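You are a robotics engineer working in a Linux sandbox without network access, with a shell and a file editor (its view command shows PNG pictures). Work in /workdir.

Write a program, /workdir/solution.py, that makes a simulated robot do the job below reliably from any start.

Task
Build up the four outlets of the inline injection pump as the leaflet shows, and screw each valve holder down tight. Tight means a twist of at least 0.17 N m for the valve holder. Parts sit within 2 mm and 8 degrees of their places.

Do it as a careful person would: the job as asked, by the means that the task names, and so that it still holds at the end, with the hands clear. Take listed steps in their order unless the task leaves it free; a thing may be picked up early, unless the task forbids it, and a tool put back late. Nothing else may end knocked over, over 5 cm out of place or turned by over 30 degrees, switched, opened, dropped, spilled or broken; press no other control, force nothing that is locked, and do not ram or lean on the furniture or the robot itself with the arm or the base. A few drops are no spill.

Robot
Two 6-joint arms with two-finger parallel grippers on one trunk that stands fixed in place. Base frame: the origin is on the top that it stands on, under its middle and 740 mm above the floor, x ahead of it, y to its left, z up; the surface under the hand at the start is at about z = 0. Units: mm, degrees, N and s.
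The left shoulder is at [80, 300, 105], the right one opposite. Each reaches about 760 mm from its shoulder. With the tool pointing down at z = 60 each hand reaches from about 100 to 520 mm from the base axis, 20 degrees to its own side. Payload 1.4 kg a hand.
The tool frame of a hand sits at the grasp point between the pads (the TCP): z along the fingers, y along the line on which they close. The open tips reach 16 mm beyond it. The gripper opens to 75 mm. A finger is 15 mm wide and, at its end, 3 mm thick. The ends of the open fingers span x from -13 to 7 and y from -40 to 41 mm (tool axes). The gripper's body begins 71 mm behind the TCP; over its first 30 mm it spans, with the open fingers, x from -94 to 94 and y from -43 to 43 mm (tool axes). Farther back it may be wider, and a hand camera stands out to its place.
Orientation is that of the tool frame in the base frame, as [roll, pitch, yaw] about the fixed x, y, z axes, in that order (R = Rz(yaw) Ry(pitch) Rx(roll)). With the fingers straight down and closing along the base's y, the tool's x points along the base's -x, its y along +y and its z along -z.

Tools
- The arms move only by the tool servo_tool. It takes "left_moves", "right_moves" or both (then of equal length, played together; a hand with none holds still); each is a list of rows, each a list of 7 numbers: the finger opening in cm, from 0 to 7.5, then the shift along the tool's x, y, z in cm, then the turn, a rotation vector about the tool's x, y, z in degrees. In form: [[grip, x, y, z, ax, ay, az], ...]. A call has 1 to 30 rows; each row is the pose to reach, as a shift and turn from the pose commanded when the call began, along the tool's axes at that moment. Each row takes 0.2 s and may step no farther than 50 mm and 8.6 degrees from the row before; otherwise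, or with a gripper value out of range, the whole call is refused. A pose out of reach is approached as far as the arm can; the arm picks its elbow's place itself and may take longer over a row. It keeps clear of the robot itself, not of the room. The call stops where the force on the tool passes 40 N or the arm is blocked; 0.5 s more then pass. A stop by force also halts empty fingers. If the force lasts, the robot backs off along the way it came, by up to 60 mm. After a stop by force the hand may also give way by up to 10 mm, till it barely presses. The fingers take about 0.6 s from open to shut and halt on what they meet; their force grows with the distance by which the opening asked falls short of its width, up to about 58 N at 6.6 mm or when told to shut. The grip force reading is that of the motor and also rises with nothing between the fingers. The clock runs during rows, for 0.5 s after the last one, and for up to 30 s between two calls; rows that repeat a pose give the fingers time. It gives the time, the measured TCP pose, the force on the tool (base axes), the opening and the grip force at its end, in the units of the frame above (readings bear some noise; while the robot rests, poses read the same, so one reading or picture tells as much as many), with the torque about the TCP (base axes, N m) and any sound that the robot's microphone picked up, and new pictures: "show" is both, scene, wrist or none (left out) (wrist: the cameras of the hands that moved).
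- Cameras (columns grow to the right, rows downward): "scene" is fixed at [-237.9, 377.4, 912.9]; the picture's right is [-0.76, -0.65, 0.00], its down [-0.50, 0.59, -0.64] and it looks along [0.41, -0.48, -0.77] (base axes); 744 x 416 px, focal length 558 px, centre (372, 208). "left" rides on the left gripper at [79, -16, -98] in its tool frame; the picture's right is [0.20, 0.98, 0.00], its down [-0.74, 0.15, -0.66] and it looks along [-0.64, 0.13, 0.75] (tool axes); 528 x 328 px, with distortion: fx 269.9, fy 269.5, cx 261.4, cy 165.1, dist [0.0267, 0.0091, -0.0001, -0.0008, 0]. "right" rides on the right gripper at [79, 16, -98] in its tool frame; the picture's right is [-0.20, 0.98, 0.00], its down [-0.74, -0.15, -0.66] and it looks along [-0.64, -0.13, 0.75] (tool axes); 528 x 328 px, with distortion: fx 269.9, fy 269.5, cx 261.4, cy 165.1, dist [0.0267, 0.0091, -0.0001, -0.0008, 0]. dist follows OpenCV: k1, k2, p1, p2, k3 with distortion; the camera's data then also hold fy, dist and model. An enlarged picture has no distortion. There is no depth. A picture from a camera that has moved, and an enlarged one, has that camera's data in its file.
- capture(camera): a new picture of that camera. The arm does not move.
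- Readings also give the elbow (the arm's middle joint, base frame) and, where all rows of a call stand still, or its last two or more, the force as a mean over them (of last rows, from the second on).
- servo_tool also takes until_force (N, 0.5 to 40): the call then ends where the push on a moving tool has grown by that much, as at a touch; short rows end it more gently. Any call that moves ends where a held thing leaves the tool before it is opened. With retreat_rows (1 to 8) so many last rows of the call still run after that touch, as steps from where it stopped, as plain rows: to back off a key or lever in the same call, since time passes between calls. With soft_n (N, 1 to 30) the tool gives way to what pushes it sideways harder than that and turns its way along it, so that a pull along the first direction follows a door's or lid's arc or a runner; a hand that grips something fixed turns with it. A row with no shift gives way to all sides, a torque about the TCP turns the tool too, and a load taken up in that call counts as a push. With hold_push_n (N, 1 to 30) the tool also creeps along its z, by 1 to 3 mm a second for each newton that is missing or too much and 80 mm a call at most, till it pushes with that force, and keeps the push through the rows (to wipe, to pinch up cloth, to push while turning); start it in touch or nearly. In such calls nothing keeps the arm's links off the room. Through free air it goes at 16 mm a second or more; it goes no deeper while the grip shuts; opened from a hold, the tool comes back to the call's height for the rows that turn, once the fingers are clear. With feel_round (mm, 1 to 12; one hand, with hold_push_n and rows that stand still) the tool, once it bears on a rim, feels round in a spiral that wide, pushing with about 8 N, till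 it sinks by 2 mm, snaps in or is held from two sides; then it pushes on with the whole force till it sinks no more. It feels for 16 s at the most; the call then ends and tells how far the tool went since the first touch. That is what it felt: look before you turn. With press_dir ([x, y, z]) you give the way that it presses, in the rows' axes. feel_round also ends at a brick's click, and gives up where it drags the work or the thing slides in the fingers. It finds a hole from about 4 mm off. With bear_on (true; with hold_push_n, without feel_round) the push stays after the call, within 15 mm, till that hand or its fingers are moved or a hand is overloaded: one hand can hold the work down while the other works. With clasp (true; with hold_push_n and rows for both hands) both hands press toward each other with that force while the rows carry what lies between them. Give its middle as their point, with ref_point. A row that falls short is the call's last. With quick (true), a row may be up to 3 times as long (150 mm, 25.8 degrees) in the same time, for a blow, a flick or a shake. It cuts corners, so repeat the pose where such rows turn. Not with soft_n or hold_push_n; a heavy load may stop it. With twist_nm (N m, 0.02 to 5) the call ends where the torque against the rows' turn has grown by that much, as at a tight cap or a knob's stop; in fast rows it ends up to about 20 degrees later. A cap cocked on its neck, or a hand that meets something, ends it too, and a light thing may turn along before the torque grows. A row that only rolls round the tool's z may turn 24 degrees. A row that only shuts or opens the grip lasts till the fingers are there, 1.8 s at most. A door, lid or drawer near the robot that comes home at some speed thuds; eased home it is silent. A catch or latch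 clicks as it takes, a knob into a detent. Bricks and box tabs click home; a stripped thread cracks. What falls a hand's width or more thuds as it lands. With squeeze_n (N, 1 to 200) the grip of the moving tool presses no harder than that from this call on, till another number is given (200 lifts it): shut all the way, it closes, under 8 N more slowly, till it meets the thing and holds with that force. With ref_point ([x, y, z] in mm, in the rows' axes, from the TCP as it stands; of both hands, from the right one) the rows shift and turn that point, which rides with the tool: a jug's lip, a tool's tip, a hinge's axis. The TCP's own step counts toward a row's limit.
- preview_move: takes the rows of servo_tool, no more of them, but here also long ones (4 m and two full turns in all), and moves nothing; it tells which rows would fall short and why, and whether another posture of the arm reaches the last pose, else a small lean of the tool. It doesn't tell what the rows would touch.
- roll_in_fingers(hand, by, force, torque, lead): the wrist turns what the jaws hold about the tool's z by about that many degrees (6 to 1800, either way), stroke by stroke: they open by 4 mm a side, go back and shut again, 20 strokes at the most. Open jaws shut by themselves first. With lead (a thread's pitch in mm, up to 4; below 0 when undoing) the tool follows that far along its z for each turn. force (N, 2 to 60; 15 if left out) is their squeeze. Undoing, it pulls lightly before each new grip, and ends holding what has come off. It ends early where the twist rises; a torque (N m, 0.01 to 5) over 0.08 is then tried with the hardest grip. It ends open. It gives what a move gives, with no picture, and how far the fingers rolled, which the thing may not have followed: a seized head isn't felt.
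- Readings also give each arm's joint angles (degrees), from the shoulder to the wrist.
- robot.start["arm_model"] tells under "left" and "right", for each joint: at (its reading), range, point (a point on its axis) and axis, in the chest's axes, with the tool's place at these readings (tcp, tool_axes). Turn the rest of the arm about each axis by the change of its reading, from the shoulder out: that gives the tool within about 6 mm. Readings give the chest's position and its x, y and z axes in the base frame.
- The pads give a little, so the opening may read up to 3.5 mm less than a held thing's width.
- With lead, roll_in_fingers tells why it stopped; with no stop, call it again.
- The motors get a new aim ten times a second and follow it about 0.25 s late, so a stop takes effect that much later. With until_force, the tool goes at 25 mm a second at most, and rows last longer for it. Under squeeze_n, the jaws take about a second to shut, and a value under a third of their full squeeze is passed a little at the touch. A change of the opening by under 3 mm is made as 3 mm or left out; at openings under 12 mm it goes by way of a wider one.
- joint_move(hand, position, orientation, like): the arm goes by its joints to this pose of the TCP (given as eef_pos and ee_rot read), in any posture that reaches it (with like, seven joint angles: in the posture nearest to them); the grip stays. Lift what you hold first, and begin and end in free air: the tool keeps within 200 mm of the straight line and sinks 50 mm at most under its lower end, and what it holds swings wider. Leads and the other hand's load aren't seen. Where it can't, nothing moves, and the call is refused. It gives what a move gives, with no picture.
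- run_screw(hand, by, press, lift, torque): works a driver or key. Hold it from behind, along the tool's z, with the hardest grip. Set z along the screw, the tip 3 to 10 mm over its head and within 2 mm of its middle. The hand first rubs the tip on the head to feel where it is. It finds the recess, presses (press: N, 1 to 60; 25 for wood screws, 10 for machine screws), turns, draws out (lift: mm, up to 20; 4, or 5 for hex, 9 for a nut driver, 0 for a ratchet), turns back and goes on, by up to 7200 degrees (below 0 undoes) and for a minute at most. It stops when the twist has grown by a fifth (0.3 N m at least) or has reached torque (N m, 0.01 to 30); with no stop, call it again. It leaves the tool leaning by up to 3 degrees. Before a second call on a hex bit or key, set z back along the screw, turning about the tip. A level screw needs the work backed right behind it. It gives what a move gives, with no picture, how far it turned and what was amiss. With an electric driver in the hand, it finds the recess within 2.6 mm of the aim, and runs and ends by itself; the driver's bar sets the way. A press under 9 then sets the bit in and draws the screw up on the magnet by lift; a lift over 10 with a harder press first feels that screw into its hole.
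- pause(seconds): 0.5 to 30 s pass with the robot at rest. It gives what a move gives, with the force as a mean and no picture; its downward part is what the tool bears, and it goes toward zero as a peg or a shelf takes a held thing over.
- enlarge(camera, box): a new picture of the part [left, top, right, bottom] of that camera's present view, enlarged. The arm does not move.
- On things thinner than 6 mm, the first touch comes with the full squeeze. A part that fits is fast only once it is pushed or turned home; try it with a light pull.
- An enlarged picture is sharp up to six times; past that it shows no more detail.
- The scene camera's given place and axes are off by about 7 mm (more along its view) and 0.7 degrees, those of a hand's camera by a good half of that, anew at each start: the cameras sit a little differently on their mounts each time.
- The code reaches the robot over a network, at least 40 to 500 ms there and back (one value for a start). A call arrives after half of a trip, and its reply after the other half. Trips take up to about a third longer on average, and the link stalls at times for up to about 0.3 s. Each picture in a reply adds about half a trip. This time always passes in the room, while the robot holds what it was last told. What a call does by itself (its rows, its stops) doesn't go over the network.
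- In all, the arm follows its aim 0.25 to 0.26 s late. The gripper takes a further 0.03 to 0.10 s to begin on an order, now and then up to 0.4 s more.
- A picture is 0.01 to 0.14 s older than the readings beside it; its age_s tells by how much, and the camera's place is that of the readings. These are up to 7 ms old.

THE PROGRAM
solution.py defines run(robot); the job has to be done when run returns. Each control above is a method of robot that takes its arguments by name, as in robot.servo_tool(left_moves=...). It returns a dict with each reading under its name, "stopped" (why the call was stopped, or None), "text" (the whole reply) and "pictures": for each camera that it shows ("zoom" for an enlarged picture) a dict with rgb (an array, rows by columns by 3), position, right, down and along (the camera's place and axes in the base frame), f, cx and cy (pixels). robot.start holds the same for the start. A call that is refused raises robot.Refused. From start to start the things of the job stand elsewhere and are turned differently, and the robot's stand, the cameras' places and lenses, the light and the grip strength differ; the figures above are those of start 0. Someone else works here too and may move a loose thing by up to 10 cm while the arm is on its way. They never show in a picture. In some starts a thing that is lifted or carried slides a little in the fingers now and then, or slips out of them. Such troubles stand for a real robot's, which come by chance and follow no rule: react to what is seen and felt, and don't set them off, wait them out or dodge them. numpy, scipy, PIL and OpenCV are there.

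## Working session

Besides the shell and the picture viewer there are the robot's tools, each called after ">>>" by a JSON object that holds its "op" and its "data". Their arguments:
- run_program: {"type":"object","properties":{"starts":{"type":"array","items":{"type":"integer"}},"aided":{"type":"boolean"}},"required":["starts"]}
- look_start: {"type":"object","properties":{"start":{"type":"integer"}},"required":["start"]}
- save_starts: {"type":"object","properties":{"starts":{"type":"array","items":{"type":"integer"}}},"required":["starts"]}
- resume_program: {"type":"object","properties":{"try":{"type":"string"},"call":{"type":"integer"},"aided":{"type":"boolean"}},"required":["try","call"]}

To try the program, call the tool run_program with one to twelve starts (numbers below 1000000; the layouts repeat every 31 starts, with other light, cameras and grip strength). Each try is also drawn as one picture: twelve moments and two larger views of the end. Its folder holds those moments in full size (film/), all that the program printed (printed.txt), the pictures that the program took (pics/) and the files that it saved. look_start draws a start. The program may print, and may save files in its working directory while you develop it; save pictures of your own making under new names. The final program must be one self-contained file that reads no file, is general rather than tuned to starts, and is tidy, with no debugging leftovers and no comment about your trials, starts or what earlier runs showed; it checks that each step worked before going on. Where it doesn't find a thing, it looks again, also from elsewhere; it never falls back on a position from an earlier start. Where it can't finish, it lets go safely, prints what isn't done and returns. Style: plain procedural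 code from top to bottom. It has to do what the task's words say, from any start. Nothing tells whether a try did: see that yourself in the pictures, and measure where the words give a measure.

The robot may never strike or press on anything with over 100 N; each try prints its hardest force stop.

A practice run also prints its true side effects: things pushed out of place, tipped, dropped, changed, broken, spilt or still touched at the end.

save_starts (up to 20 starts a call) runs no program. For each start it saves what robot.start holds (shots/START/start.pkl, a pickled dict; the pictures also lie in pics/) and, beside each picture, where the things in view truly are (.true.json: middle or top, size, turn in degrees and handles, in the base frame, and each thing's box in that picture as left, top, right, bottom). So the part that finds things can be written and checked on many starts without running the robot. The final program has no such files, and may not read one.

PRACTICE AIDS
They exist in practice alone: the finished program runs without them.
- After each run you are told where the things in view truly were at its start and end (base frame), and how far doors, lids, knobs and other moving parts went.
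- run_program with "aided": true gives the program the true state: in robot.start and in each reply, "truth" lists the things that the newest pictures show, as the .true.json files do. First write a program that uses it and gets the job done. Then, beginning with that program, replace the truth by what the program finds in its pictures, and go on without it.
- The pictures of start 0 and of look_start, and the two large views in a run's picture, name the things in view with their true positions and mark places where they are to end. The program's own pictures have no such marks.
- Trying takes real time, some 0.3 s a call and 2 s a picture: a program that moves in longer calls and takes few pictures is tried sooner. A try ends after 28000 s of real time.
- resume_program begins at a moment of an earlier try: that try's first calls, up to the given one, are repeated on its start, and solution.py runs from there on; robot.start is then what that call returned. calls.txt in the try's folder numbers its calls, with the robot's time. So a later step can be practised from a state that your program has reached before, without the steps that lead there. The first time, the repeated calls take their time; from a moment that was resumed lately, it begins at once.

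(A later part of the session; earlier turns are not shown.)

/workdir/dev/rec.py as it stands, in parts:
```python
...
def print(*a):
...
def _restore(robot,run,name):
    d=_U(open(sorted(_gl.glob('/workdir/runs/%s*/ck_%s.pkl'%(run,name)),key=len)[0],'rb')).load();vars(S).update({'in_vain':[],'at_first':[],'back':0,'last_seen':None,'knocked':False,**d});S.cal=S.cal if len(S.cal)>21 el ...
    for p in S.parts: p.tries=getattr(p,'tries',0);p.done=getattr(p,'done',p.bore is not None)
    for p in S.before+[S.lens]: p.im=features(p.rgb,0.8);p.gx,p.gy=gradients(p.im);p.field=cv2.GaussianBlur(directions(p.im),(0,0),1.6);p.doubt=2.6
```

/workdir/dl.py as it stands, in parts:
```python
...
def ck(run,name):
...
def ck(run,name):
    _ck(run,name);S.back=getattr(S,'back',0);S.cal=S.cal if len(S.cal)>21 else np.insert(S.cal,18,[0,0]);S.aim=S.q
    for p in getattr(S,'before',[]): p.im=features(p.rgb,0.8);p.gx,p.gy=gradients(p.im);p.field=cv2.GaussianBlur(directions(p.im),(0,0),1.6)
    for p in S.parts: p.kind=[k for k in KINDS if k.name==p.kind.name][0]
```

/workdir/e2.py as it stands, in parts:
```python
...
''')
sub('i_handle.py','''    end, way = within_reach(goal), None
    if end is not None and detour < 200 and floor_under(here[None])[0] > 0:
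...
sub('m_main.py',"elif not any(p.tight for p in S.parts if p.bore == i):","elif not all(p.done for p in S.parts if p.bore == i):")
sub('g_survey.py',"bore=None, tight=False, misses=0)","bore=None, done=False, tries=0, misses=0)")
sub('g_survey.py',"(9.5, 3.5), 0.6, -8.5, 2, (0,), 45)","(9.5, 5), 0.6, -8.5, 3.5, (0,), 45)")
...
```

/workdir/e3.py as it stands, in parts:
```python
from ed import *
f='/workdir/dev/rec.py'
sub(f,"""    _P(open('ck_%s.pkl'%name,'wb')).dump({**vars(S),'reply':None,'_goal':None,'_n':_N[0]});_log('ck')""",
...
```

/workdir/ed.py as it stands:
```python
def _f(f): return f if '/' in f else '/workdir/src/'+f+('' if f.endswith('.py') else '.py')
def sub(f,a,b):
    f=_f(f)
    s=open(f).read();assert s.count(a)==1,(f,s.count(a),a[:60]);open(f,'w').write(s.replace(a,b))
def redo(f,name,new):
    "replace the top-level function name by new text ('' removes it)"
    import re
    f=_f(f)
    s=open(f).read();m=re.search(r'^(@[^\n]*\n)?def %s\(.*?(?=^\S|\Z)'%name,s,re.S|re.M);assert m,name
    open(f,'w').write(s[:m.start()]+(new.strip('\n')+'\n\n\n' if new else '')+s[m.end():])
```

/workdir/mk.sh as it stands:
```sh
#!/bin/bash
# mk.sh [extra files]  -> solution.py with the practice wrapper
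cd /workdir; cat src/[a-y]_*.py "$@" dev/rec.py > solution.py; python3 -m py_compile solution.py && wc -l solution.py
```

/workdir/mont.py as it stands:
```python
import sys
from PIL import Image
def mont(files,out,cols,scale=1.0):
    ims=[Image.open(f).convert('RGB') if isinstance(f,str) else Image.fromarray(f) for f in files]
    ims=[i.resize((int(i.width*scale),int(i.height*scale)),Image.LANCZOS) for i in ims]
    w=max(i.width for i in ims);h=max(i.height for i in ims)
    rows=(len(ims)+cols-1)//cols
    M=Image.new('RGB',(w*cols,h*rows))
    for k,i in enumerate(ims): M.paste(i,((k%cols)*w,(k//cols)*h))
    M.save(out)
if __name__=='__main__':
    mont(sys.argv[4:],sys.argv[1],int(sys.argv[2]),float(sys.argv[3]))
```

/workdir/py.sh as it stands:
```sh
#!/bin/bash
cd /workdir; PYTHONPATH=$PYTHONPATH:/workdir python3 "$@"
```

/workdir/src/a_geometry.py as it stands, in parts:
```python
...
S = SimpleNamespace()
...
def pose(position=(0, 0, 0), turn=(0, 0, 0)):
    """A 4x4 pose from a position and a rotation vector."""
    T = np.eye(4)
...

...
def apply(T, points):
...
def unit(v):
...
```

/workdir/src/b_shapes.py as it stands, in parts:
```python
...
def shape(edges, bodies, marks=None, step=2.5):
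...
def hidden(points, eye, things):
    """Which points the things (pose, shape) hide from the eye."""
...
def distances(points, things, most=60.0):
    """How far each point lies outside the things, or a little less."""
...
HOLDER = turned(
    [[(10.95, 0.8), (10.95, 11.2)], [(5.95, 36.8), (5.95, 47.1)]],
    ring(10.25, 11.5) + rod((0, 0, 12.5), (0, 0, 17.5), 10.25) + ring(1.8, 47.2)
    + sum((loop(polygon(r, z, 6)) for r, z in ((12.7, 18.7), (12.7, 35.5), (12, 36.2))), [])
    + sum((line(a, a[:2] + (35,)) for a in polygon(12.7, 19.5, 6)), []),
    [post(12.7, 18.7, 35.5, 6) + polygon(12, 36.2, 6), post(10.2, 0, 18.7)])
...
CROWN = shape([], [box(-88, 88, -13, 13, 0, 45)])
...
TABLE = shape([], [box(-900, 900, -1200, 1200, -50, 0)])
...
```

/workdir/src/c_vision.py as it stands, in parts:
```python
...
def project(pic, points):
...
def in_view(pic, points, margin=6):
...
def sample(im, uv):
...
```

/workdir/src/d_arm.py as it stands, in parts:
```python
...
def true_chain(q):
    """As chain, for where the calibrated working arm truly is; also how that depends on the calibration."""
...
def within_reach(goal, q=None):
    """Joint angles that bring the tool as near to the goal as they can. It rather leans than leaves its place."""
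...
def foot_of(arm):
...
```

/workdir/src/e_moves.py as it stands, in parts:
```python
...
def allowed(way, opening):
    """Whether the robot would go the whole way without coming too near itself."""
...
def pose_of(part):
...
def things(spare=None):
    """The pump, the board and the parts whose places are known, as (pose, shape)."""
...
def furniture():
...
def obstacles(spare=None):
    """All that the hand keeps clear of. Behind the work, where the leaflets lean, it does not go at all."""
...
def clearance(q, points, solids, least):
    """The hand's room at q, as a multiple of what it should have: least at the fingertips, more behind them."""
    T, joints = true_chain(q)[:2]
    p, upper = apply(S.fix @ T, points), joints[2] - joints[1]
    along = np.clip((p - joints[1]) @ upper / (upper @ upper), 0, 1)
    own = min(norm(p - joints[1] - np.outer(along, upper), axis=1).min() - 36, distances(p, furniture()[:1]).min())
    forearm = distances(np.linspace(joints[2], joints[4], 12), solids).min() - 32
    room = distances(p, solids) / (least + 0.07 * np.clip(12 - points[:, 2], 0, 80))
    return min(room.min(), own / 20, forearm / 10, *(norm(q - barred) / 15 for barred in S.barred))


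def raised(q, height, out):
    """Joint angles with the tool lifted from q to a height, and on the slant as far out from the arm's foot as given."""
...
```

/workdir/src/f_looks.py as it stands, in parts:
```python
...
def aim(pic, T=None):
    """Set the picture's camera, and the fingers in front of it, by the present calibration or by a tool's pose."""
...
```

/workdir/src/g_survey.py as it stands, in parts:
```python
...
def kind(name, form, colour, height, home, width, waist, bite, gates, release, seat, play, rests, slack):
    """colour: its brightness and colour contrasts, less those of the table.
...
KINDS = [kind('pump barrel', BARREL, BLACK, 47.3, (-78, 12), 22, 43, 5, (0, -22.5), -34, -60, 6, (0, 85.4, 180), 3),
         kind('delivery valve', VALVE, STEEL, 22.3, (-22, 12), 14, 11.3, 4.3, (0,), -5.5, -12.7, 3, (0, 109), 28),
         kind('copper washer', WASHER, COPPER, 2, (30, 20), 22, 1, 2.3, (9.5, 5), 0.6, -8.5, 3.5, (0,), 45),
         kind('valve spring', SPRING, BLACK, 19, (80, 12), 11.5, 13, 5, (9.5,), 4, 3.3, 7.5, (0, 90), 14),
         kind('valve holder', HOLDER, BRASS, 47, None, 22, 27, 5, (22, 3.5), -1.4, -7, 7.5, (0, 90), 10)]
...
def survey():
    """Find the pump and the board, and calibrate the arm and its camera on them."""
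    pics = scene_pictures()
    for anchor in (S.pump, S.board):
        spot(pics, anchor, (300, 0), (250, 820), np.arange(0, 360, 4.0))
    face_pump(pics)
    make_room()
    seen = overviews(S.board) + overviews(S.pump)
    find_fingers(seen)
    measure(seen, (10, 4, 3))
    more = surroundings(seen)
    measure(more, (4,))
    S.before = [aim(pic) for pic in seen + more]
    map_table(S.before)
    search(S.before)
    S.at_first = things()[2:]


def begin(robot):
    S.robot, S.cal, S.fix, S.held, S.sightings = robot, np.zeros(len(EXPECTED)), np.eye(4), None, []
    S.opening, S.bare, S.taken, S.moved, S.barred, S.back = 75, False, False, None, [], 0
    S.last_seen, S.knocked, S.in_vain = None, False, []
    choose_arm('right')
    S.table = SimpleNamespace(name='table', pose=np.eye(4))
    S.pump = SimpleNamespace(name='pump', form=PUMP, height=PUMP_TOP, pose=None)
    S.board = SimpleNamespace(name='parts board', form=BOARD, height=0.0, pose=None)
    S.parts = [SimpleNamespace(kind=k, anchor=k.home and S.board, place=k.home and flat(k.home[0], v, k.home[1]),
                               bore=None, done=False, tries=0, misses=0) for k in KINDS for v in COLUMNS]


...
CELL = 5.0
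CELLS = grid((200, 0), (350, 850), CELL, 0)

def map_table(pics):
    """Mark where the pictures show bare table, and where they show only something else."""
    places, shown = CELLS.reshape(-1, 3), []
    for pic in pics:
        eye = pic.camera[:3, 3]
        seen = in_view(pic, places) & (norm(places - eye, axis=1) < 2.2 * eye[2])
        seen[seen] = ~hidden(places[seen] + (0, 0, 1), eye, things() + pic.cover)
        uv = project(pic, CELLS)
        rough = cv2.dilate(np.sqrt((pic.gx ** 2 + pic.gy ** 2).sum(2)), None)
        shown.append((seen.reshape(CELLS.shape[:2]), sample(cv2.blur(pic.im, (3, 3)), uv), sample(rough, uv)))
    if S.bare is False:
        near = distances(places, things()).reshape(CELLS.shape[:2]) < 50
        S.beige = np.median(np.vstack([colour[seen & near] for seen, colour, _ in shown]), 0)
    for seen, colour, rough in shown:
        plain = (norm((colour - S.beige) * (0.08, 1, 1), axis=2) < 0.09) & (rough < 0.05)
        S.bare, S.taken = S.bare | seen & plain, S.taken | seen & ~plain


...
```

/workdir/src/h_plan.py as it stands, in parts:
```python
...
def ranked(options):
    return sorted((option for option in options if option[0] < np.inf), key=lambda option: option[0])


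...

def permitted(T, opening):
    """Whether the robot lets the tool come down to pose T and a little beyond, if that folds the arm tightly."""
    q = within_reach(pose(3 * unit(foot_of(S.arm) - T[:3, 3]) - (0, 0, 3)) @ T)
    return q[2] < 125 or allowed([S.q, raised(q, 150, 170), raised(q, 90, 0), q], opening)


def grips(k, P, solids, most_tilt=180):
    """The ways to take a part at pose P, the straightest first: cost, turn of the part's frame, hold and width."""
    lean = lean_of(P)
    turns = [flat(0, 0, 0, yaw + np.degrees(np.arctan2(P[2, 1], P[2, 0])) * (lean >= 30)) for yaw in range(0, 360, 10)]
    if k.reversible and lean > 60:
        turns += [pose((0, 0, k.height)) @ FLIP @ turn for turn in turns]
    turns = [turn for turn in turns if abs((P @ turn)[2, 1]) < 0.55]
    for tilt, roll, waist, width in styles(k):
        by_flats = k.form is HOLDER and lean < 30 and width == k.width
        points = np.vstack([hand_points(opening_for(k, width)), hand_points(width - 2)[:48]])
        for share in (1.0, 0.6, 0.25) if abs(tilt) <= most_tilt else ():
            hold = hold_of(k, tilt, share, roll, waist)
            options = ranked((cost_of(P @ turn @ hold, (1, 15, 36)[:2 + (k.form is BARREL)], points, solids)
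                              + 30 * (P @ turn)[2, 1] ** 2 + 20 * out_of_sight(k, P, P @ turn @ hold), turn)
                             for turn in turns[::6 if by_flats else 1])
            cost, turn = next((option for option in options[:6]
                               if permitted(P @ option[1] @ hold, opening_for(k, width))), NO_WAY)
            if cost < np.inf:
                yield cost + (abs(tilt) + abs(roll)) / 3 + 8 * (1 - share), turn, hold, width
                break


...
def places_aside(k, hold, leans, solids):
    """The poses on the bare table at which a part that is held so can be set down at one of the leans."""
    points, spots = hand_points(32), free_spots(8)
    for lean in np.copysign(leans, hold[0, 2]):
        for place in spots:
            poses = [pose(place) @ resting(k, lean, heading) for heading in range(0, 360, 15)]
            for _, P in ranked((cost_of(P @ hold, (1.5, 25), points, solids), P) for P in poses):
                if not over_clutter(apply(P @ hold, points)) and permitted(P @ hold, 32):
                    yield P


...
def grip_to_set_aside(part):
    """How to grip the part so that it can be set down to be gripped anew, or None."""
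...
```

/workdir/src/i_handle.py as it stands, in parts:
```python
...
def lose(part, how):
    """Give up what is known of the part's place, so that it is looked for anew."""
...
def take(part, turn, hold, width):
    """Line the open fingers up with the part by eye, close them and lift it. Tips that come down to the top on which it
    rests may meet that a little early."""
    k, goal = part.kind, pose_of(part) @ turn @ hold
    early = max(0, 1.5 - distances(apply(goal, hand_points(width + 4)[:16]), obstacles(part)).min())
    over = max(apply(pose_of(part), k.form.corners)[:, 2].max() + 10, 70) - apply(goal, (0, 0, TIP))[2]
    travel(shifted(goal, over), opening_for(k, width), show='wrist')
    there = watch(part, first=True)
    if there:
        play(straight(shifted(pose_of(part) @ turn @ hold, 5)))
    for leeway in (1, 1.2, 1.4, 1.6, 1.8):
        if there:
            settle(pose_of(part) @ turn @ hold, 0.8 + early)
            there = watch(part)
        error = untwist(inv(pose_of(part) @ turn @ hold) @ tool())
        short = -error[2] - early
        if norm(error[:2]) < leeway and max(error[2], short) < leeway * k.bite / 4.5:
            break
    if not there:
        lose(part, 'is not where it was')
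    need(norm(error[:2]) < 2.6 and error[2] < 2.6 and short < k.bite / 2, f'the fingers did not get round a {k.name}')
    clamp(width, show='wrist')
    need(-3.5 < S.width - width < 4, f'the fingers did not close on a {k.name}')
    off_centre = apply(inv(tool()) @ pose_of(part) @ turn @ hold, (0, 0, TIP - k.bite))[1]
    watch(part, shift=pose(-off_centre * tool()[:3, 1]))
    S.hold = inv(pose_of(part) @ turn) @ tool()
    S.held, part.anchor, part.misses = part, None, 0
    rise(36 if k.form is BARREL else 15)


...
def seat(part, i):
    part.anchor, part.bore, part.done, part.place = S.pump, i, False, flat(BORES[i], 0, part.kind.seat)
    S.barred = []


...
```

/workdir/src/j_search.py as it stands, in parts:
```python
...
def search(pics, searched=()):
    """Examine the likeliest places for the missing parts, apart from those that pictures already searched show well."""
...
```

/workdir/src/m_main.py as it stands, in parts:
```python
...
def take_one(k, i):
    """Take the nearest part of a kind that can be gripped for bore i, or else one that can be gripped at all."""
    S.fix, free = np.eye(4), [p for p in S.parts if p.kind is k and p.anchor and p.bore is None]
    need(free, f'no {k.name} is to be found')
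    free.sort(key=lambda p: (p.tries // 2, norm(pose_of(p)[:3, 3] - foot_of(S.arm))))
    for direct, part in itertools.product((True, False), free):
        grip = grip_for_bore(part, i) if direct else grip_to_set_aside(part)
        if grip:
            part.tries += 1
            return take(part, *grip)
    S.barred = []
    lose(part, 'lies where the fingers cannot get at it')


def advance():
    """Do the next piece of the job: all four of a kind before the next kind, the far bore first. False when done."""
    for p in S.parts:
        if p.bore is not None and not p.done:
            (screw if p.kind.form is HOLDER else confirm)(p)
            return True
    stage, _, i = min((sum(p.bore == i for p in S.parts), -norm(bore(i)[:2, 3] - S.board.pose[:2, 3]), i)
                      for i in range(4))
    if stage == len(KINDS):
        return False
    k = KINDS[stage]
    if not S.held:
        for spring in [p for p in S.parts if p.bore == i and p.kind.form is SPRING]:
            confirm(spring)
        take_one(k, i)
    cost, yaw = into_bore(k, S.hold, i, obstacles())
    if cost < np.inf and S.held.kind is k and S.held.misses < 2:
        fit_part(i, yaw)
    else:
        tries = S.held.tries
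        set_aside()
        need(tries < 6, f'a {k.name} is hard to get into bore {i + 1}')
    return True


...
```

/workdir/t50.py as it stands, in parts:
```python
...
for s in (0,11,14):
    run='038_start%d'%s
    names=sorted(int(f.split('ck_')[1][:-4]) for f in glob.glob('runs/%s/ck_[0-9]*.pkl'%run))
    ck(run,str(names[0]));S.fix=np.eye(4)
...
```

View /tmp/m1.png

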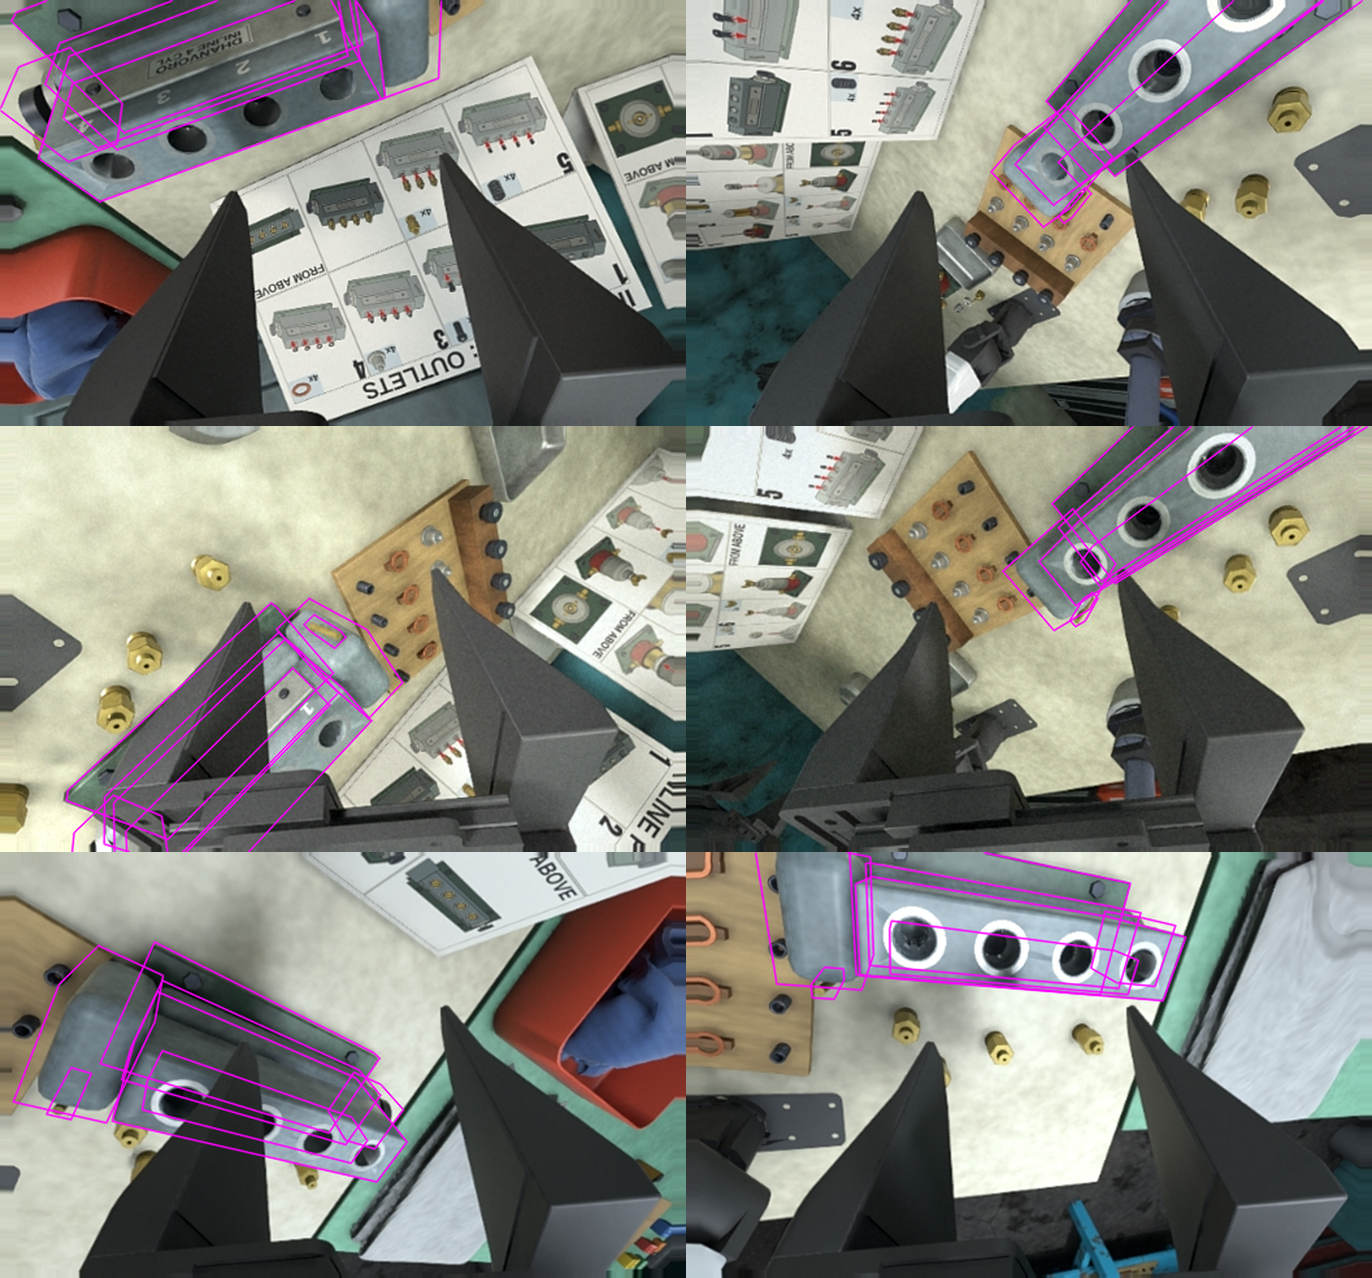

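```bash
cd /workdir && cp -r src old/src_038 && cat > /tmp/e.py <<'E'
from ed import *
redo('g_survey','map_table','''
def map_table(pics):
    """Note the table's colour, and where the pictures show it bare. Gives where they show only something else."""
    places, seen, shades, rough = CELLS.reshape(-1, 3), [], [], []
    for pic in pics:
        eye, uv = pic.camera[:3, 3], project(pic, CELLS)
        shown = in_view(pic, places) & (norm(places - eye, axis=1) < 2.2 * eye[2])
        shown[shown] = ~hidden(places[shown] + (0, 0, 1), eye, things() + pic.cover)
        seen.append(shown.reshape(CELLS.shape[:2]))
        shades.append(sample(cv2.blur(pic.im, (3, 3)), uv))
        rough.append(sample(cv2.dilate(np.sqrt((pic.gx ** 2 + pic.gy ** 2).sum(2)), None), uv))
    seen, shades, rough = np.array(seen), np.array(shades), np.array(rough)
    S.beige = np.median(shades[seen & (distances(places, things()).reshape(CELLS.shape[:2]) < 50)], 0)
    S.bare = (seen & (norm((shades - S.beige) * (0.08, 1, 1), axis=3) < 0.09) & (rough < 0.05)).any(0)
    return seen.any(0) & ~S.bare
''')
redo('g_survey','over_clutter','''
def map_clutter(taken):
    """Note where the table is taken by things that have nothing to do with the job."""
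    known = [(T, form) for T, form in obstacles() if form is not TABLE]
    strange = taken & (distances(CELLS.reshape(-1, 3) + (0, 0, 5), known).reshape(taken.shape) > 15)
    S.clutter = cv2.dilate(cv2.morphologyEx(strange.astype('u1'), cv2.MORPH_OPEN, None), None, iterations=2)


def over_clutter(points):
    cells = np.round((points[:, :2] - CELLS[0, 0, :2]) / CELL).astype(int).clip(0, np.array(CELLS.shape[1::-1]) - 1)
    return S.clutter[cells[:, 1], cells[:, 0]].any()
''')
sub('g_survey','''    map_table(S.before)
    search(S.before)
''','''    taken = map_table(S.before)
    search(S.before)
    map_clutter(taken)
''')
sub('g_survey',"S.opening, S.bare, S.taken, S.moved, S.barred, S.back = 75, False, False, None, [], 0","S.opening, S.moved, S.barred, S.refused, S.back, S.clutter = 75, None, [], [], 0, np.zeros(CELLS.shape[:2])")
sub('e_moves','''    """The hand's room at q, as a multiple of what it should have: least at the fingertips, more behind them."""
    T, joints = true_chain(q)[:2]
    p, upper = apply(S.fix @ T, points), joints[2] - joints[1]
''','''    """The hand's room at q, as a multiple of what it should have: least at the fingertips, more behind them. Only
    fingers at close work may go low over clutter."""
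    T, joints = true_chain(q)[:2]
    p, upper = apply(S.fix @ T, points), joints[2] - joints[1]
    if over_clutter(p[(p[:, 2] < 40 + 3 * least) & ((points[:, 2] < -15) | (least > 2))]):
        return 0.0
''')
sub('h_plan',"if not over_clutter(apply(P @ hold, points)) and permitted(P @ hold, 32):","if permitted(P @ hold, 32):")
redo('h_plan','permitted','''
def permitted(T, opening):
    """Whether the robot lets the tool come down to pose T and a little beyond, if that folds the arm tightly."""
    q = within_reach(pose(3 * unit(foot_of(S.arm) - T[:3, 3]) - (0, 0, 3)) @ T)
    if any(norm(q - refused) < 3 for refused in S.refused):
        return False
    if q[2] < 125 or allowed([S.q, raised(q, 150, 170), raised(q, 90, 0), q], opening):
        return True
    S.refused.append(q)
    return False
''')
sub('h_plan',"for option in options[:6]\n","for option in options\n")
sub('h_plan',"yield cost + (abs(tilt) + abs(roll)) / 3 + 8 * (1 - share), turn, hold, width","yield cost + (abs(tilt) + abs(roll)) / 3 + (1 - share) * 60 / k.bite ** 1.25, turn, hold, width")
sub('i_handle',"    S.barred = []\n","    S.barred, S.refused = [], []\n")
sub('m_main',"    S.barred = []\n","    S.barred, S.refused = [], []\n")
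sub('i_handle',"""    if not there:
        lose(part""","""    if not there:
        S.barred.append(S.q)
        lose(part""")
E
python3 /tmp/e.py; cat > t51.py <<'E'
from dl import *
ims=[]
for s in (0,2,3,4,6,11,14,15):
    run='038_start%d'%s
    names=sorted(int(f.split('ck_')[1][:-4]) for f in glob.glob('runs/%s/ck_[0-9]*.pkl'%run))
    ck(run,str(names[0]));S.fix=np.eye(4)
    H=[p for p in S.parts if p.kind.form is HOLDER];A=[p.anchor for p in H]
    for p in H:p.anchor=None
    old=S.bare;taken=map_table(S.before)
    for p,a in zip(H,A):p.anchor=a
    map_clutter(taken);print(s,(old!=S.bare).sum())
    im=np.zeros(CELLS.shape,'u1')+40;im[S.bare]=(200,200,170);im[taken]=(90,90,90);im[S.clutter>0]=(220,60,60)
    d=distances(CELLS.reshape(-1,3)+(0,0,5),things()+furniture()).reshape(taken.shape);im[d<0]=(60,90,220)
    im=im[10:230,10:125].transpose(1,0,2)[::-1,::-1];im=cv2.resize(np.ascontiguousarray(im),None,fx=2.6,fy=2.6,interpolation=0);cv2.putText(im,str(s),(4,14),0,.5,(255,255,0),2);ims.append(im)
mont(ims,'/tmp/m1.png',2,1)
E
./py.sh t51.py
```

```text
0 0
2 0
3 2
4 0
6 0
11 0
14 2
15 3
```

View /tmp/m1.png

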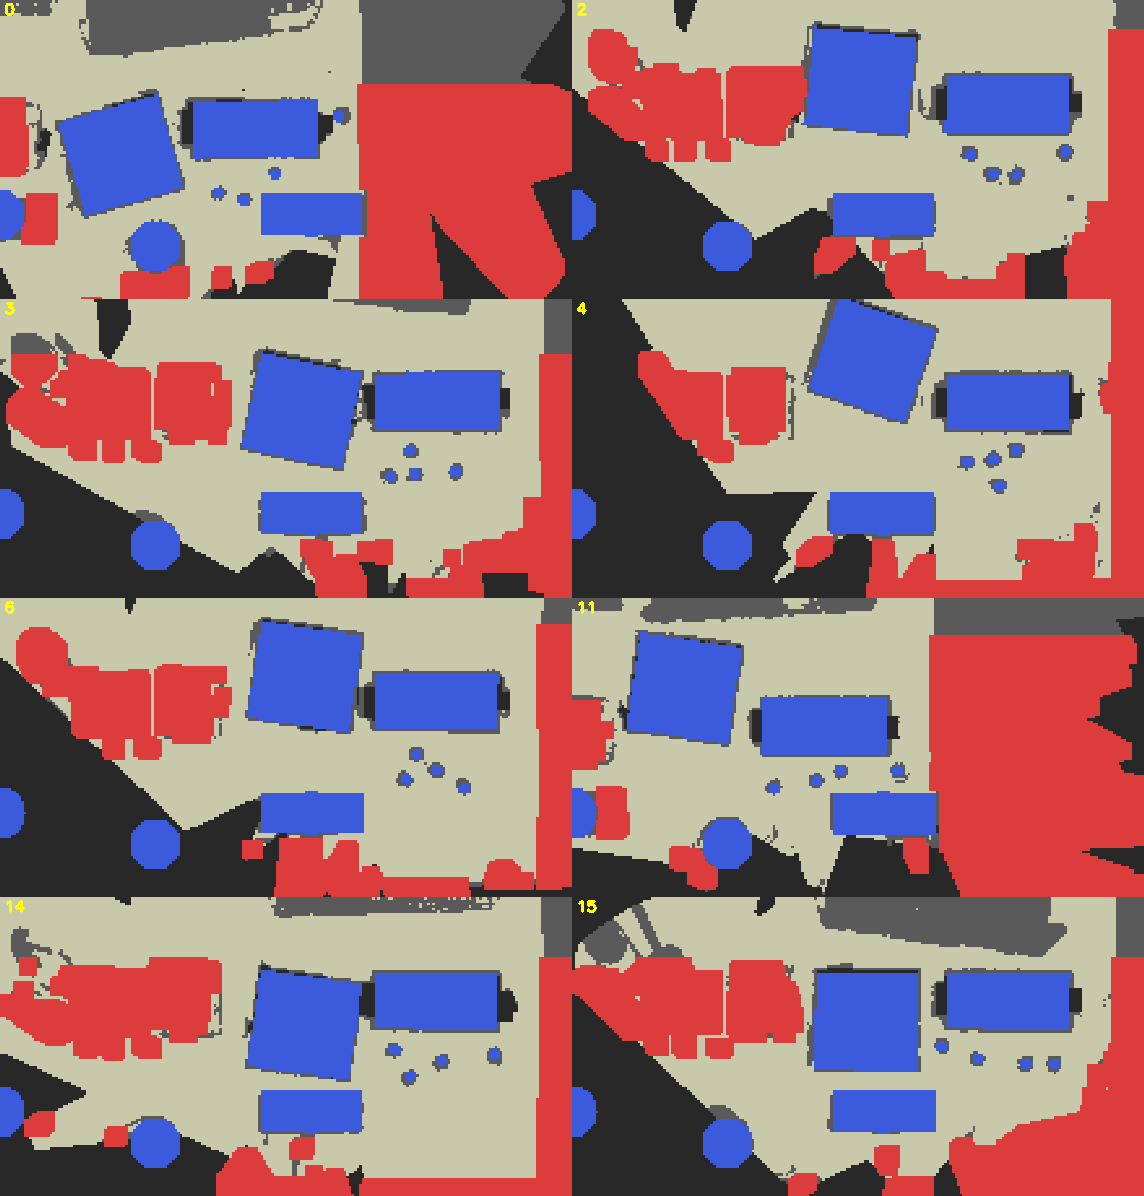

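```bash
cd /workdir && cat > /tmp/e.py <<'E'
from ed import *
sub('m_main','''def advance():''','''def take_wedged_holder():
    """Take a holder, if there is one, that the hand could not grip by its flats once the outlets are built up."""
    later = [(T, form) for T, form in obstacles() if form is not HOLDER] + [(S.pump.pose, CROWN)]
    for part in [p for p in S.parts if p.kind.form is HOLDER and p.anchor and p.tries < 3]:
        wedged = all(width < part.kind.width for *_, width in grips(part.kind, pose_of(part), later, 25))
        grip = wedged and grip_to_set_aside(part)
        if grip:
            return take(part, *grip)


def advance():''')
sub('m_main','''            part.tries += 1
            return take(part, *grip)''','''            return take(part, *grip)''')
sub('i_handle','''    k, goal = part.kind, pose_of(part) @ turn @ hold
    early''','''    k, goal, part.tries = part.kind, pose_of(part) @ turn @ hold, part.tries + 1
    early''')
sub('m_main','''    k = KINDS[stage]
    if not S.held:
''','''    k = KINDS[stage]
    if not S.held and not any(p.done for p in S.parts):
        take_wedged_holder()
    if not S.held:
''')
sub('dev/rec.py',"'in_vain':[],","'in_vain':[],'refused':[],")
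sub('dev/rec.py',"p.doubt=2.6\n","p.doubt=2.6\n    if not hasattr(S,'clutter'):\n        for p in S.before: aim(p)\n        map_clutter(S.taken&~S.bare)\n")
E
python3 /tmp/e.py; sed -i "s/_ck(run,name);S.back/_ck(run,name);S.refused=[];S.back/" dl.py; cat >> dl.py <<'E'
_ck2=ck
def ck(run,name):
    _ck2(run,name)
    if not hasattr(S,'clutter'): map_clutter(S.taken&~S.bare)
def first_ck(run): return str(min(int(f.split('ck_')[1][:-4]) for f in glob.glob('/workdir/runs/%s/ck_[0-9]*.pkl'%run)))
E
grep -n "survey\|PLAN" runs/038_start11/detail.txt | head -3; grep -n "survey\|PLAN" runs/038_start0/detail.txt | head -3; grep -n "holder" runs/038_start11/detail.txt | grep PLAN | head -40; ./py.sh - <<'E'
from dl import *
for s in (0,11): print(first_ck('038_start%d'%s))
E
```

```text
28:  71 survey [ 0.  -0.6  0.2 -1.2  0.7 -2.3 -0.   0.   0.1  0.4  0.4  0.  -0.6 -0.1  0.3  0.1 -0.1 -0.  -2.8  2.2 -1.1 -0.7 -0.3] (226.4 -187.4 126.1 lean 0 head -90) (299.8 82.8 -0.4 lean 0 head -98) cpu 46
30:  71 PLAN pump barrel bore 3 (244.5 169.9 11.6 lean 0 head -98) ('tilt', 16, 'yaw', 170, 22) cpu 6.7
44: 112 PLAN pump barrel bore 2 (288.9 162.6 11.7 lean 0 head -98) ('tilt', 20, 'yaw', 160, 22) cpu 7.9
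35:  82 survey [ 0.  -0.6 -0.3  2.6 -1.6  1.8 -0.   0.1  0.3  0.6  1.4  0.  -0.6 -0.2 -0.  -0.2 -0.4  0.1 14.7 -6.4 -0.9 -0.3 -0.3] (225.4 -192.2 125.7 lean 0 head -89) (175.0 65.0 0.0 lean 0 head -74) cpu 58
37:  82 PLAN pump barrel bore 3 (88.7 121.5 12.0 lean 0 head -74) ('tilt', 8, 'yaw', 110, 22) cpu 1.7
51: 115 PLAN pump barrel bore 2 (131.3 134.0 12.2 lean 0 head -74) ('tilt', 8, 'yaw', 160, 22) cpu 1.8
243: 646 PLAN valve holder bore 3 (138.9 -329.0 0.8 lean 1 head 31) None cpu 3.8
244: 799 PLAN valve holder bore 3 (139.7 -219.9 0.3 lean 0 head -5) None cpu 11.0
245: 978 PLAN valve holder bore 3 (119.8 -173.1 -0.1 lean 0 head 8) ('tilt', 16, 'yaw', 0, 22) cpu 11.4
292:1142 PLAN valve holder bore 2 (139.0 -328.9 0.8 lean 1 head 31) None cpu 5.2
293:1294 PLAN valve holder bore 2 (139.8 -219.8 0.3 lean 0 head -5) None cpu 11.1
294:1304 PLAN valve holder bore 2 (105.8 -92.5 0.1 lean 0 head 29) ('tilt', 16, 'yaw', 0, 22) cpu 2.5
328:1422 PLAN valve holder bore 1 (139.0 -328.8 0.8 lean 1 head 31) None cpu 5.2
329:1749 PLAN valve holder bore 1 (139.8 -219.7 0.3 lean 0 head -5) None cpu 25.6
330:1821 PLAN valve holder bore - (139.0 -328.8 0.8 lean 1 head 31) ('tilt', -42, 'yaw', -70, 12) cpu 11.3
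343:2179 PLAN valve holder bore 1 (139.8 -219.7 0.3 lean 0 head -5) None cpu 25.1
344:2179 PLAN valve holder bore 1 (338.2 -314.8 -0.3 lean 0 head 38) ('tilt', 12, 'yaw', 0, 22) cpu 1.6
380:2602 PLAN valve holder bore 0 (139.8 -219.8 0.3 lean 0 head -5) None cpu 26.5
381:2929 PLAN valve holder bore - (139.8 -219.8 0.3 lean 0 head -5) None cpu 25.2
392:3267 PLAN valve holder bore 0 (138.2 -220.2 -0.2 lean 0 head -3) None cpu 24.7
393:3593 PLAN valve holder bore - (138.2 -220.2 -0.2 lean 0 head -3) None cpu 24.9
404:3931 PLAN valve holder bore 0 (138.2 -220.2 -0.1 lean 0 head -4) None cpu 23.2
405:4257 PLAN valve holder bore - (138.2 -220.2 -0.1 lean 0 head -4) None cpu 21.4
416:4598 PLAN valve holder bore 0 (138.3 -220.3 0.7 lean 0 head 55) None cpu 21.2
417:4927 PLAN valve holder bore - (138.3 -220.3 0.7 lean 0 head 55) None cpu 25.5
428:5264 PLAN valve holder bore 0 (138.2 -220.3 -0.3 lean 0 head -4) None cpu 28.2
429:5589 PLAN valve holder bore - (138.2 -220.3 -0.3 lean 0 head -4) None cpu 32.5
440:5927 PLAN valve holder bore 0 (138.1 -220.2 0.8 lean 0 head -4) None cpu 30.9
441:6253 PLAN valve holder bore - (138.1 -220.2 0.8 lean 0 head -4) None cpu 30.5
452:6592 PLAN valve holder bore 0 (138.2 -220.2 0.1 lean 0 head 55) None cpu 31.4
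453:6919 PLAN valve holder bore - (138.2 -220.2 0.1 lean 0 head 55) None cpu 32.3
464:7257 PLAN valve holder bore 0 (138.2 -220.2 -0.3 lean 0 head -4) None cpu 32.3
465:7583 PLAN valve holder bore - (138.2 -220.2 -0.3 lean 0 head -4) None cpu 32.9
476:7921 PLAN valve holder bore 0 (138.2 -220.0 2.1 lean 0 head -3) None cpu 32.5
477:8247 PLAN valve holder bore - (138.2 -220.0 2.1 lean 0 head -3) None cpu 28.3
488:8591 PLAN valve holder bore 0 (138.2 -220.0 0.6 lean 0 head 54) None cpu 31.8
489:8923 PLAN valve holder bore - (138.2 -220.0 0.6 lean 0 head 54) None cpu 30.7
82
71
```

```bash
cd /workdir && cat > /tmp/x.py <<'E'


_LIMIT=3000
_TROUBLES=5
def take_one(k,i):
    print('first real take; holders',[pose_of(p)[:3,3].round().tolist() for p in S.parts if p.kind.form is HOLDER and p.anchor])
    raise KeyboardInterrupt
E
./mk.sh /tmp/x.py
```

```text
2192 solution.py
```

>>> {"op": "run_program", "data": {"starts": [11,0,42,31]}}

```text
start 11: the program ran to its end; ended at 563 s after 384 calls; force stops 1, the hardest at 41 N; side effects: none; picture: runs/039_start11/film.png
truly, at the start (base frame, mm): pump barrel middle [243.0, 167.0, 36.0], turned -98.0 degrees; delivery valve middle [235.0, 112.0, 23.0], turned -98.0 degrees; copper washer middle [227.0, 60.0, 21.0], turned -98.0 degrees; valve spring middle [220.0, 11.0, 22.0], turned -98.0 degrees; pump barrel middle [288.0, 161.0, 36.0], turned -98.0 degrees; delivery valve middle [279.0, 105.0, 23.0], turned -98.0 degrees; copper washer middle [272.0, 54.0, 21.0], turned -98.0 degrees; valve spring middle [265.0, 4.0, 22.0], turned -98.0 degrees; pump barrel middle [332.0, 154.0, 36.0], turned -98.0 degrees; delivery valve middle [324.0, 99.0, 23.0], turned -98.0 degrees; copper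 washer middle [316.0, 47.0, 21.0], turned -98.0 degrees; valve spring middle [309.0, -2.0, 22.0], turned -98.0 degrees; pump barrel middle [377.0, 148.0, 36.0], turned -98.0 degrees; delivery valve middle [368.0, 92.0, 23.0], turned -98.0 degrees; copper washer middle [361.0, 41.0, 21.0], turned -98.0 degrees; valve spring middle [354.0, -9.0, 22.0], turned -98.0 degrees
truly, at the end (base frame, mm): pump barrel middle [243.0, 167.0, 36.0], turned -98.0 degrees; delivery valve middle [235.0, 112.0, 23.0], turned -98.0 degrees; copper washer middle [227.0, 60.0, 21.0], turned -98.0 degrees; valve spring middle [220.0, 11.0, 22.0], turned -98.0 degrees; pump barrel middle [288.0, 161.0, 36.0], turned -98.0 degrees; delivery valve middle [279.0, 105.0, 23.0], turned -98.0 degrees; copper washer middle [272.0, 54.0, 21.0], turned -98.0 degrees; valve spring middle [265.0, 4.0, 22.0], turned -98.0 degrees; pump barrel middle [332.0, 154.0, 36.0], turned -98.0 degrees; delivery valve middle [324.0, 99.0, 23.0], turned -98.0 degrees; copper washer middle [316.0, 47.0, 21.0], turned -98.0 degrees; valve spring middle [309.0, -2.0, 22.0], turned -98.0 degrees; pump barrel middle [377.0, 148.0, 36.0], turned -98.0 degrees; delivery valve middle [368.0, 92.0, 23.0], turned -98.0 degrees; copper washer middle [361.0, 41.0, 21.0], turned -98.0 degrees; valve spring middle [354.0, -9.0, 22.0], turned -98.0 degrees
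238 Trouble: the arm has been stopped on its way.
367 set aside valve holder -36
382 examined [ 340. -310.   24.] ('valve holder', '(341.7 -307.9 0.2 lean 1 head 35)', None)
384 first real take; holders [[106.0, -91.0, 1.0], [120.0, -171.0, 0.0], [135.0, -220.0, 1.0], [342.0, -308.0, 0.0]]
384 dev limit
384 clock 557.8 pics 71 real s 545 cpu 162

start 0: the program ran to its end; ended at 419 s after 237 calls; force stops 1, the hardest at 44 N; side effects: none; picture: runs/039_start0/film.png
truly, at the start (base frame, mm): pump barrel middle [93.0, 124.0, 36.0], turned -75.0 degrees; delivery valve middle [107.0, 70.0, 23.0], turned -75.0 degrees; copper washer middle [121.0, 20.0, 21.0], turned -75.0 degrees; valve spring middle [134.0, -28.0, 22.0], turned -75.0 degrees; pump barrel middle [136.0, 136.0, 36.0], turned -75.0 degrees; delivery valve middle [151.0, 82.0, 23.0], turned -75.0 degrees; copper washer middle [165.0, 32.0, 21.0], turned -75.0 degrees; valve spring middle [178.0, -16.0, 22.0], turned -75.0 degrees; pump barrel middle [180.0, 148.0, 36.0], turned -75.0 degrees; delivery valve middle [194.0, 94.0, 23.0], turned -75.0 degrees; copper washer middle [208.0, 44.0, 21.0], turned -75.0 degrees; valve spring middle [221.0, -5.0, 22.0], turned -75.0 degrees; pump barrel middle [223.0, 160.0, 36.0], turned -75.0 degrees; delivery valve middle [238.0, 106.0, 23.0], turned -75.0 degrees; copper washer middle [251.0, 55.0, 21.0], turned -75.0 degrees; valve spring middle [264.0, 7.0, 22.0], turned -75.0 degrees
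truly, at the end (base frame, mm): pump barrel middle [93.0, 124.0, 36.0], turned -75.0 degrees; delivery valve middle [107.0, 70.0, 23.0], turned -75.0 degrees; copper washer middle [121.0, 20.0, 21.0], turned -75.0 degrees; valve spring middle [134.0, -28.0, 22.0], turned -75.0 degrees; pump barrel middle [136.0, 136.0, 36.0], turned -75.0 degrees; delivery valve middle [151.0, 82.0, 23.0], turned -75.0 degrees; copper washer middle [165.0, 32.0, 21.0], turned -75.0 degrees; valve spring middle [178.0, -16.0, 22.0], turned -75.0 degrees; pump barrel middle [180.0, 148.0, 36.0], turned -75.0 degrees; delivery valve middle [194.0, 94.0, 23.0], turned -75.0 degrees; copper washer middle [208.0, 44.0, 21.0], turned -75.0 degrees; valve spring middle [221.0, -5.0, 22.0], turned -75.0 degrees; pump barrel middle [223.0, 160.0, 36.0], turned -75.0 degrees; delivery valve middle [238.0, 106.0, 23.0], turned -75.0 degrees; copper washer middle [251.0, 55.0, 21.0], turned -75.0 degrees; valve spring middle [264.0, 7.0, 22.0], turned -75.0 degrees
188 Trouble: the arm has been stopped on its way.
228 examined [ 254. -355.   24.] ('valve holder', '(253.5 -355.3 -0.4 lean 0 head 27)', None)
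237 first real take; holders [[253.0, -355.0, -0.0], [87.0, -170.0, 2.0], [101.0, -121.0, -0.0], [138.0, -230.0, 0.0]]
237 dev limit
237 clock 398.4 pics 59 real s 417 cpu 123

start 42: the program ran to its end; ended at 494 s after 329 calls; force stops 1, the hardest at 44 N; side effects: none; picture: runs/039_start42/film.png
truly, at the start (base frame, mm): pump barrel middle [243.0, 167.0, 36.0], turned -98.0 degrees; delivery valve middle [235.0, 112.0, 23.0], turned -98.0 degrees; copper washer middle [227.0, 60.0, 21.0], turned -98.0 degrees; valve spring middle [220.0, 11.0, 22.0], turned -98.0 degrees; pump barrel middle [288.0, 161.0, 36.0], turned -98.0 degrees; delivery valve middle [279.0, 105.0, 23.0], turned -98.0 degrees; copper washer middle [272.0, 54.0, 21.0], turned -98.0 degrees; valve spring middle [265.0, 4.0, 22.0], turned -98.0 degrees; pump barrel middle [332.0, 154.0, 36.0], turned -98.0 degrees; delivery valve middle [324.0, 99.0, 23.0], turned -98.0 degrees; copper washer middle [316.0, 47.0, 21.0], turned -98.0 degrees; valve spring middle [309.0, -2.0, 22.0], turned -98.0 degrees; pump barrel middle [377.0, 148.0, 36.0], turned -98.0 degrees; delivery valve middle [368.0, 92.0, 23.0], turned -98.0 degrees; copper washer middle [361.0, 41.0, 21.0], turned -98.0 degrees; valve spring middle [354.0, -9.0, 22.0], turned -98.0 degrees
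truly, at the end (base frame, mm): pump barrel middle [243.0, 167.0, 36.0], turned -98.0 degrees; delivery valve middle [235.0, 112.0, 23.0], turned -98.0 degrees; copper washer middle [227.0, 60.0, 21.0], turned -98.0 degrees; valve spring middle [220.0, 11.0, 22.0], turned -98.0 degrees; pump barrel middle [288.0, 161.0, 36.0], turned -98.0 degrees; delivery valve middle [279.0, 105.0, 23.0], turned -98.0 degrees; copper washer middle [272.0, 54.0, 21.0], turned -98.0 degrees; valve spring middle [265.0, 4.0, 22.0], turned -98.0 degrees; pump barrel middle [332.0, 154.0, 36.0], turned -98.0 degrees; delivery valve middle [324.0, 99.0, 23.0], turned -98.0 degrees; copper washer middle [316.0, 47.0, 21.0], turned -98.0 degrees; valve spring middle [309.0, -2.0, 22.0], turned -98.0 degrees; pump barrel middle [377.0, 148.0, 36.0], turned -98.0 degrees; delivery valve middle [368.0, 92.0, 23.0], turned -98.0 degrees; copper washer middle [361.0, 41.0, 21.0], turned -98.0 degrees; valve spring middle [354.0, -9.0, 22.0], turned -98.0 degrees
224 Trouble: the arm has been stopped on its way.
312 set aside valve holder -36
327 examined [ 340. -300.   24.] ('valve holder', '(340.1 -297.1 -0.7 lean 0 head 35)', None)
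329 first real take; holders [[121.0, -172.0, 0.0], [109.0, -91.0, 1.0], [139.0, -220.0, 0.0], [340.0, -297.0, -1.0]]
329 dev limit
329 clock 488.4 pics 69 real s 505 cpu 158

start 31: the program ran to its end; ended at 541 s after 261 calls; force stops 2, the hardest at 52 N; side effects: none; picture: runs/039_start31/film.png
truly, at the start (base frame, mm): pump barrel middle [93.0, 124.0, 36.0], turned -75.0 degrees; delivery valve middle [107.0, 70.0, 23.0], turned -75.0 degrees; copper washer middle [121.0, 20.0, 21.0], turned -75.0 degrees; valve spring middle [134.0, -28.0, 22.0], turned -75.0 degrees; pump barrel middle [136.0, 136.0, 36.0], turned -75.0 degrees; delivery valve middle [151.0, 82.0, 23.0], turned -75.0 degrees; copper washer middle [165.0, 32.0, 21.0], turned -75.0 degrees; valve spring middle [178.0, -16.0, 22.0], turned -75.0 degrees; pump barrel middle [180.0, 148.0, 36.0], turned -75.0 degrees; delivery valve middle [194.0, 94.0, 23.0], turned -75.0 degrees; copper washer middle [208.0, 44.0, 21.0], turned -75.0 degrees; valve spring middle [221.0, -5.0, 22.0], turned -75.0 degrees; pump barrel middle [223.0, 160.0, 36.0], turned -75.0 degrees; delivery valve middle [238.0, 106.0, 23.0], turned -75.0 degrees; copper washer middle [251.0, 55.0, 21.0], turned -75.0 degrees; valve spring middle [264.0, 7.0, 22.0], turned -75.0 degrees
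truly, at the end (base frame, mm): pump barrel middle [93.0, 124.0, 36.0], turned -75.0 degrees; delivery valve middle [107.0, 70.0, 23.0], turned -75.0 degrees; copper washer middle [121.0, 20.0, 21.0], turned -75.0 degrees; valve spring middle [134.0, -28.0, 22.0], turned -75.0 degrees; pump barrel middle [136.0, 136.0, 36.0], turned -75.0 degrees; delivery valve middle [151.0, 82.0, 23.0], turned -75.0 degrees; copper washer middle [165.0, 32.0, 21.0], turned -75.0 degrees; valve spring middle [178.0, -16.0, 22.0], turned -75.0 degrees; pump barrel middle [180.0, 148.0, 36.0], turned -75.0 degrees; delivery valve middle [194.0, 94.0, 23.0], turned -75.0 degrees; copper washer middle [208.0, 44.0, 21.0], turned -75.0 degrees; valve spring middle [221.0, -5.0, 22.0], turned -75.0 degrees; pump barrel middle [223.0, 160.0, 36.0], turned -75.0 degrees; delivery valve middle [238.0, 106.0, 23.0], turned -75.0 degrees; copper washer middle [251.0, 55.0, 21.0], turned -75.0 degrees; valve spring middle [264.0, 7.0, 22.0], turned -75.0 degrees
167 Trouble: the arm has been stopped on its way.
219 Trouble: the arm has been stopped on its way.
261 first real take; holders [[251.0, -354.0, 0.0], [87.0, -170.0, 1.0], [99.0, -121.0, 1.0], [137.0, -228.0, 2.0]]
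261 dev limit
261 clock 526.8 pics 69 real s 504 cpu 135
```

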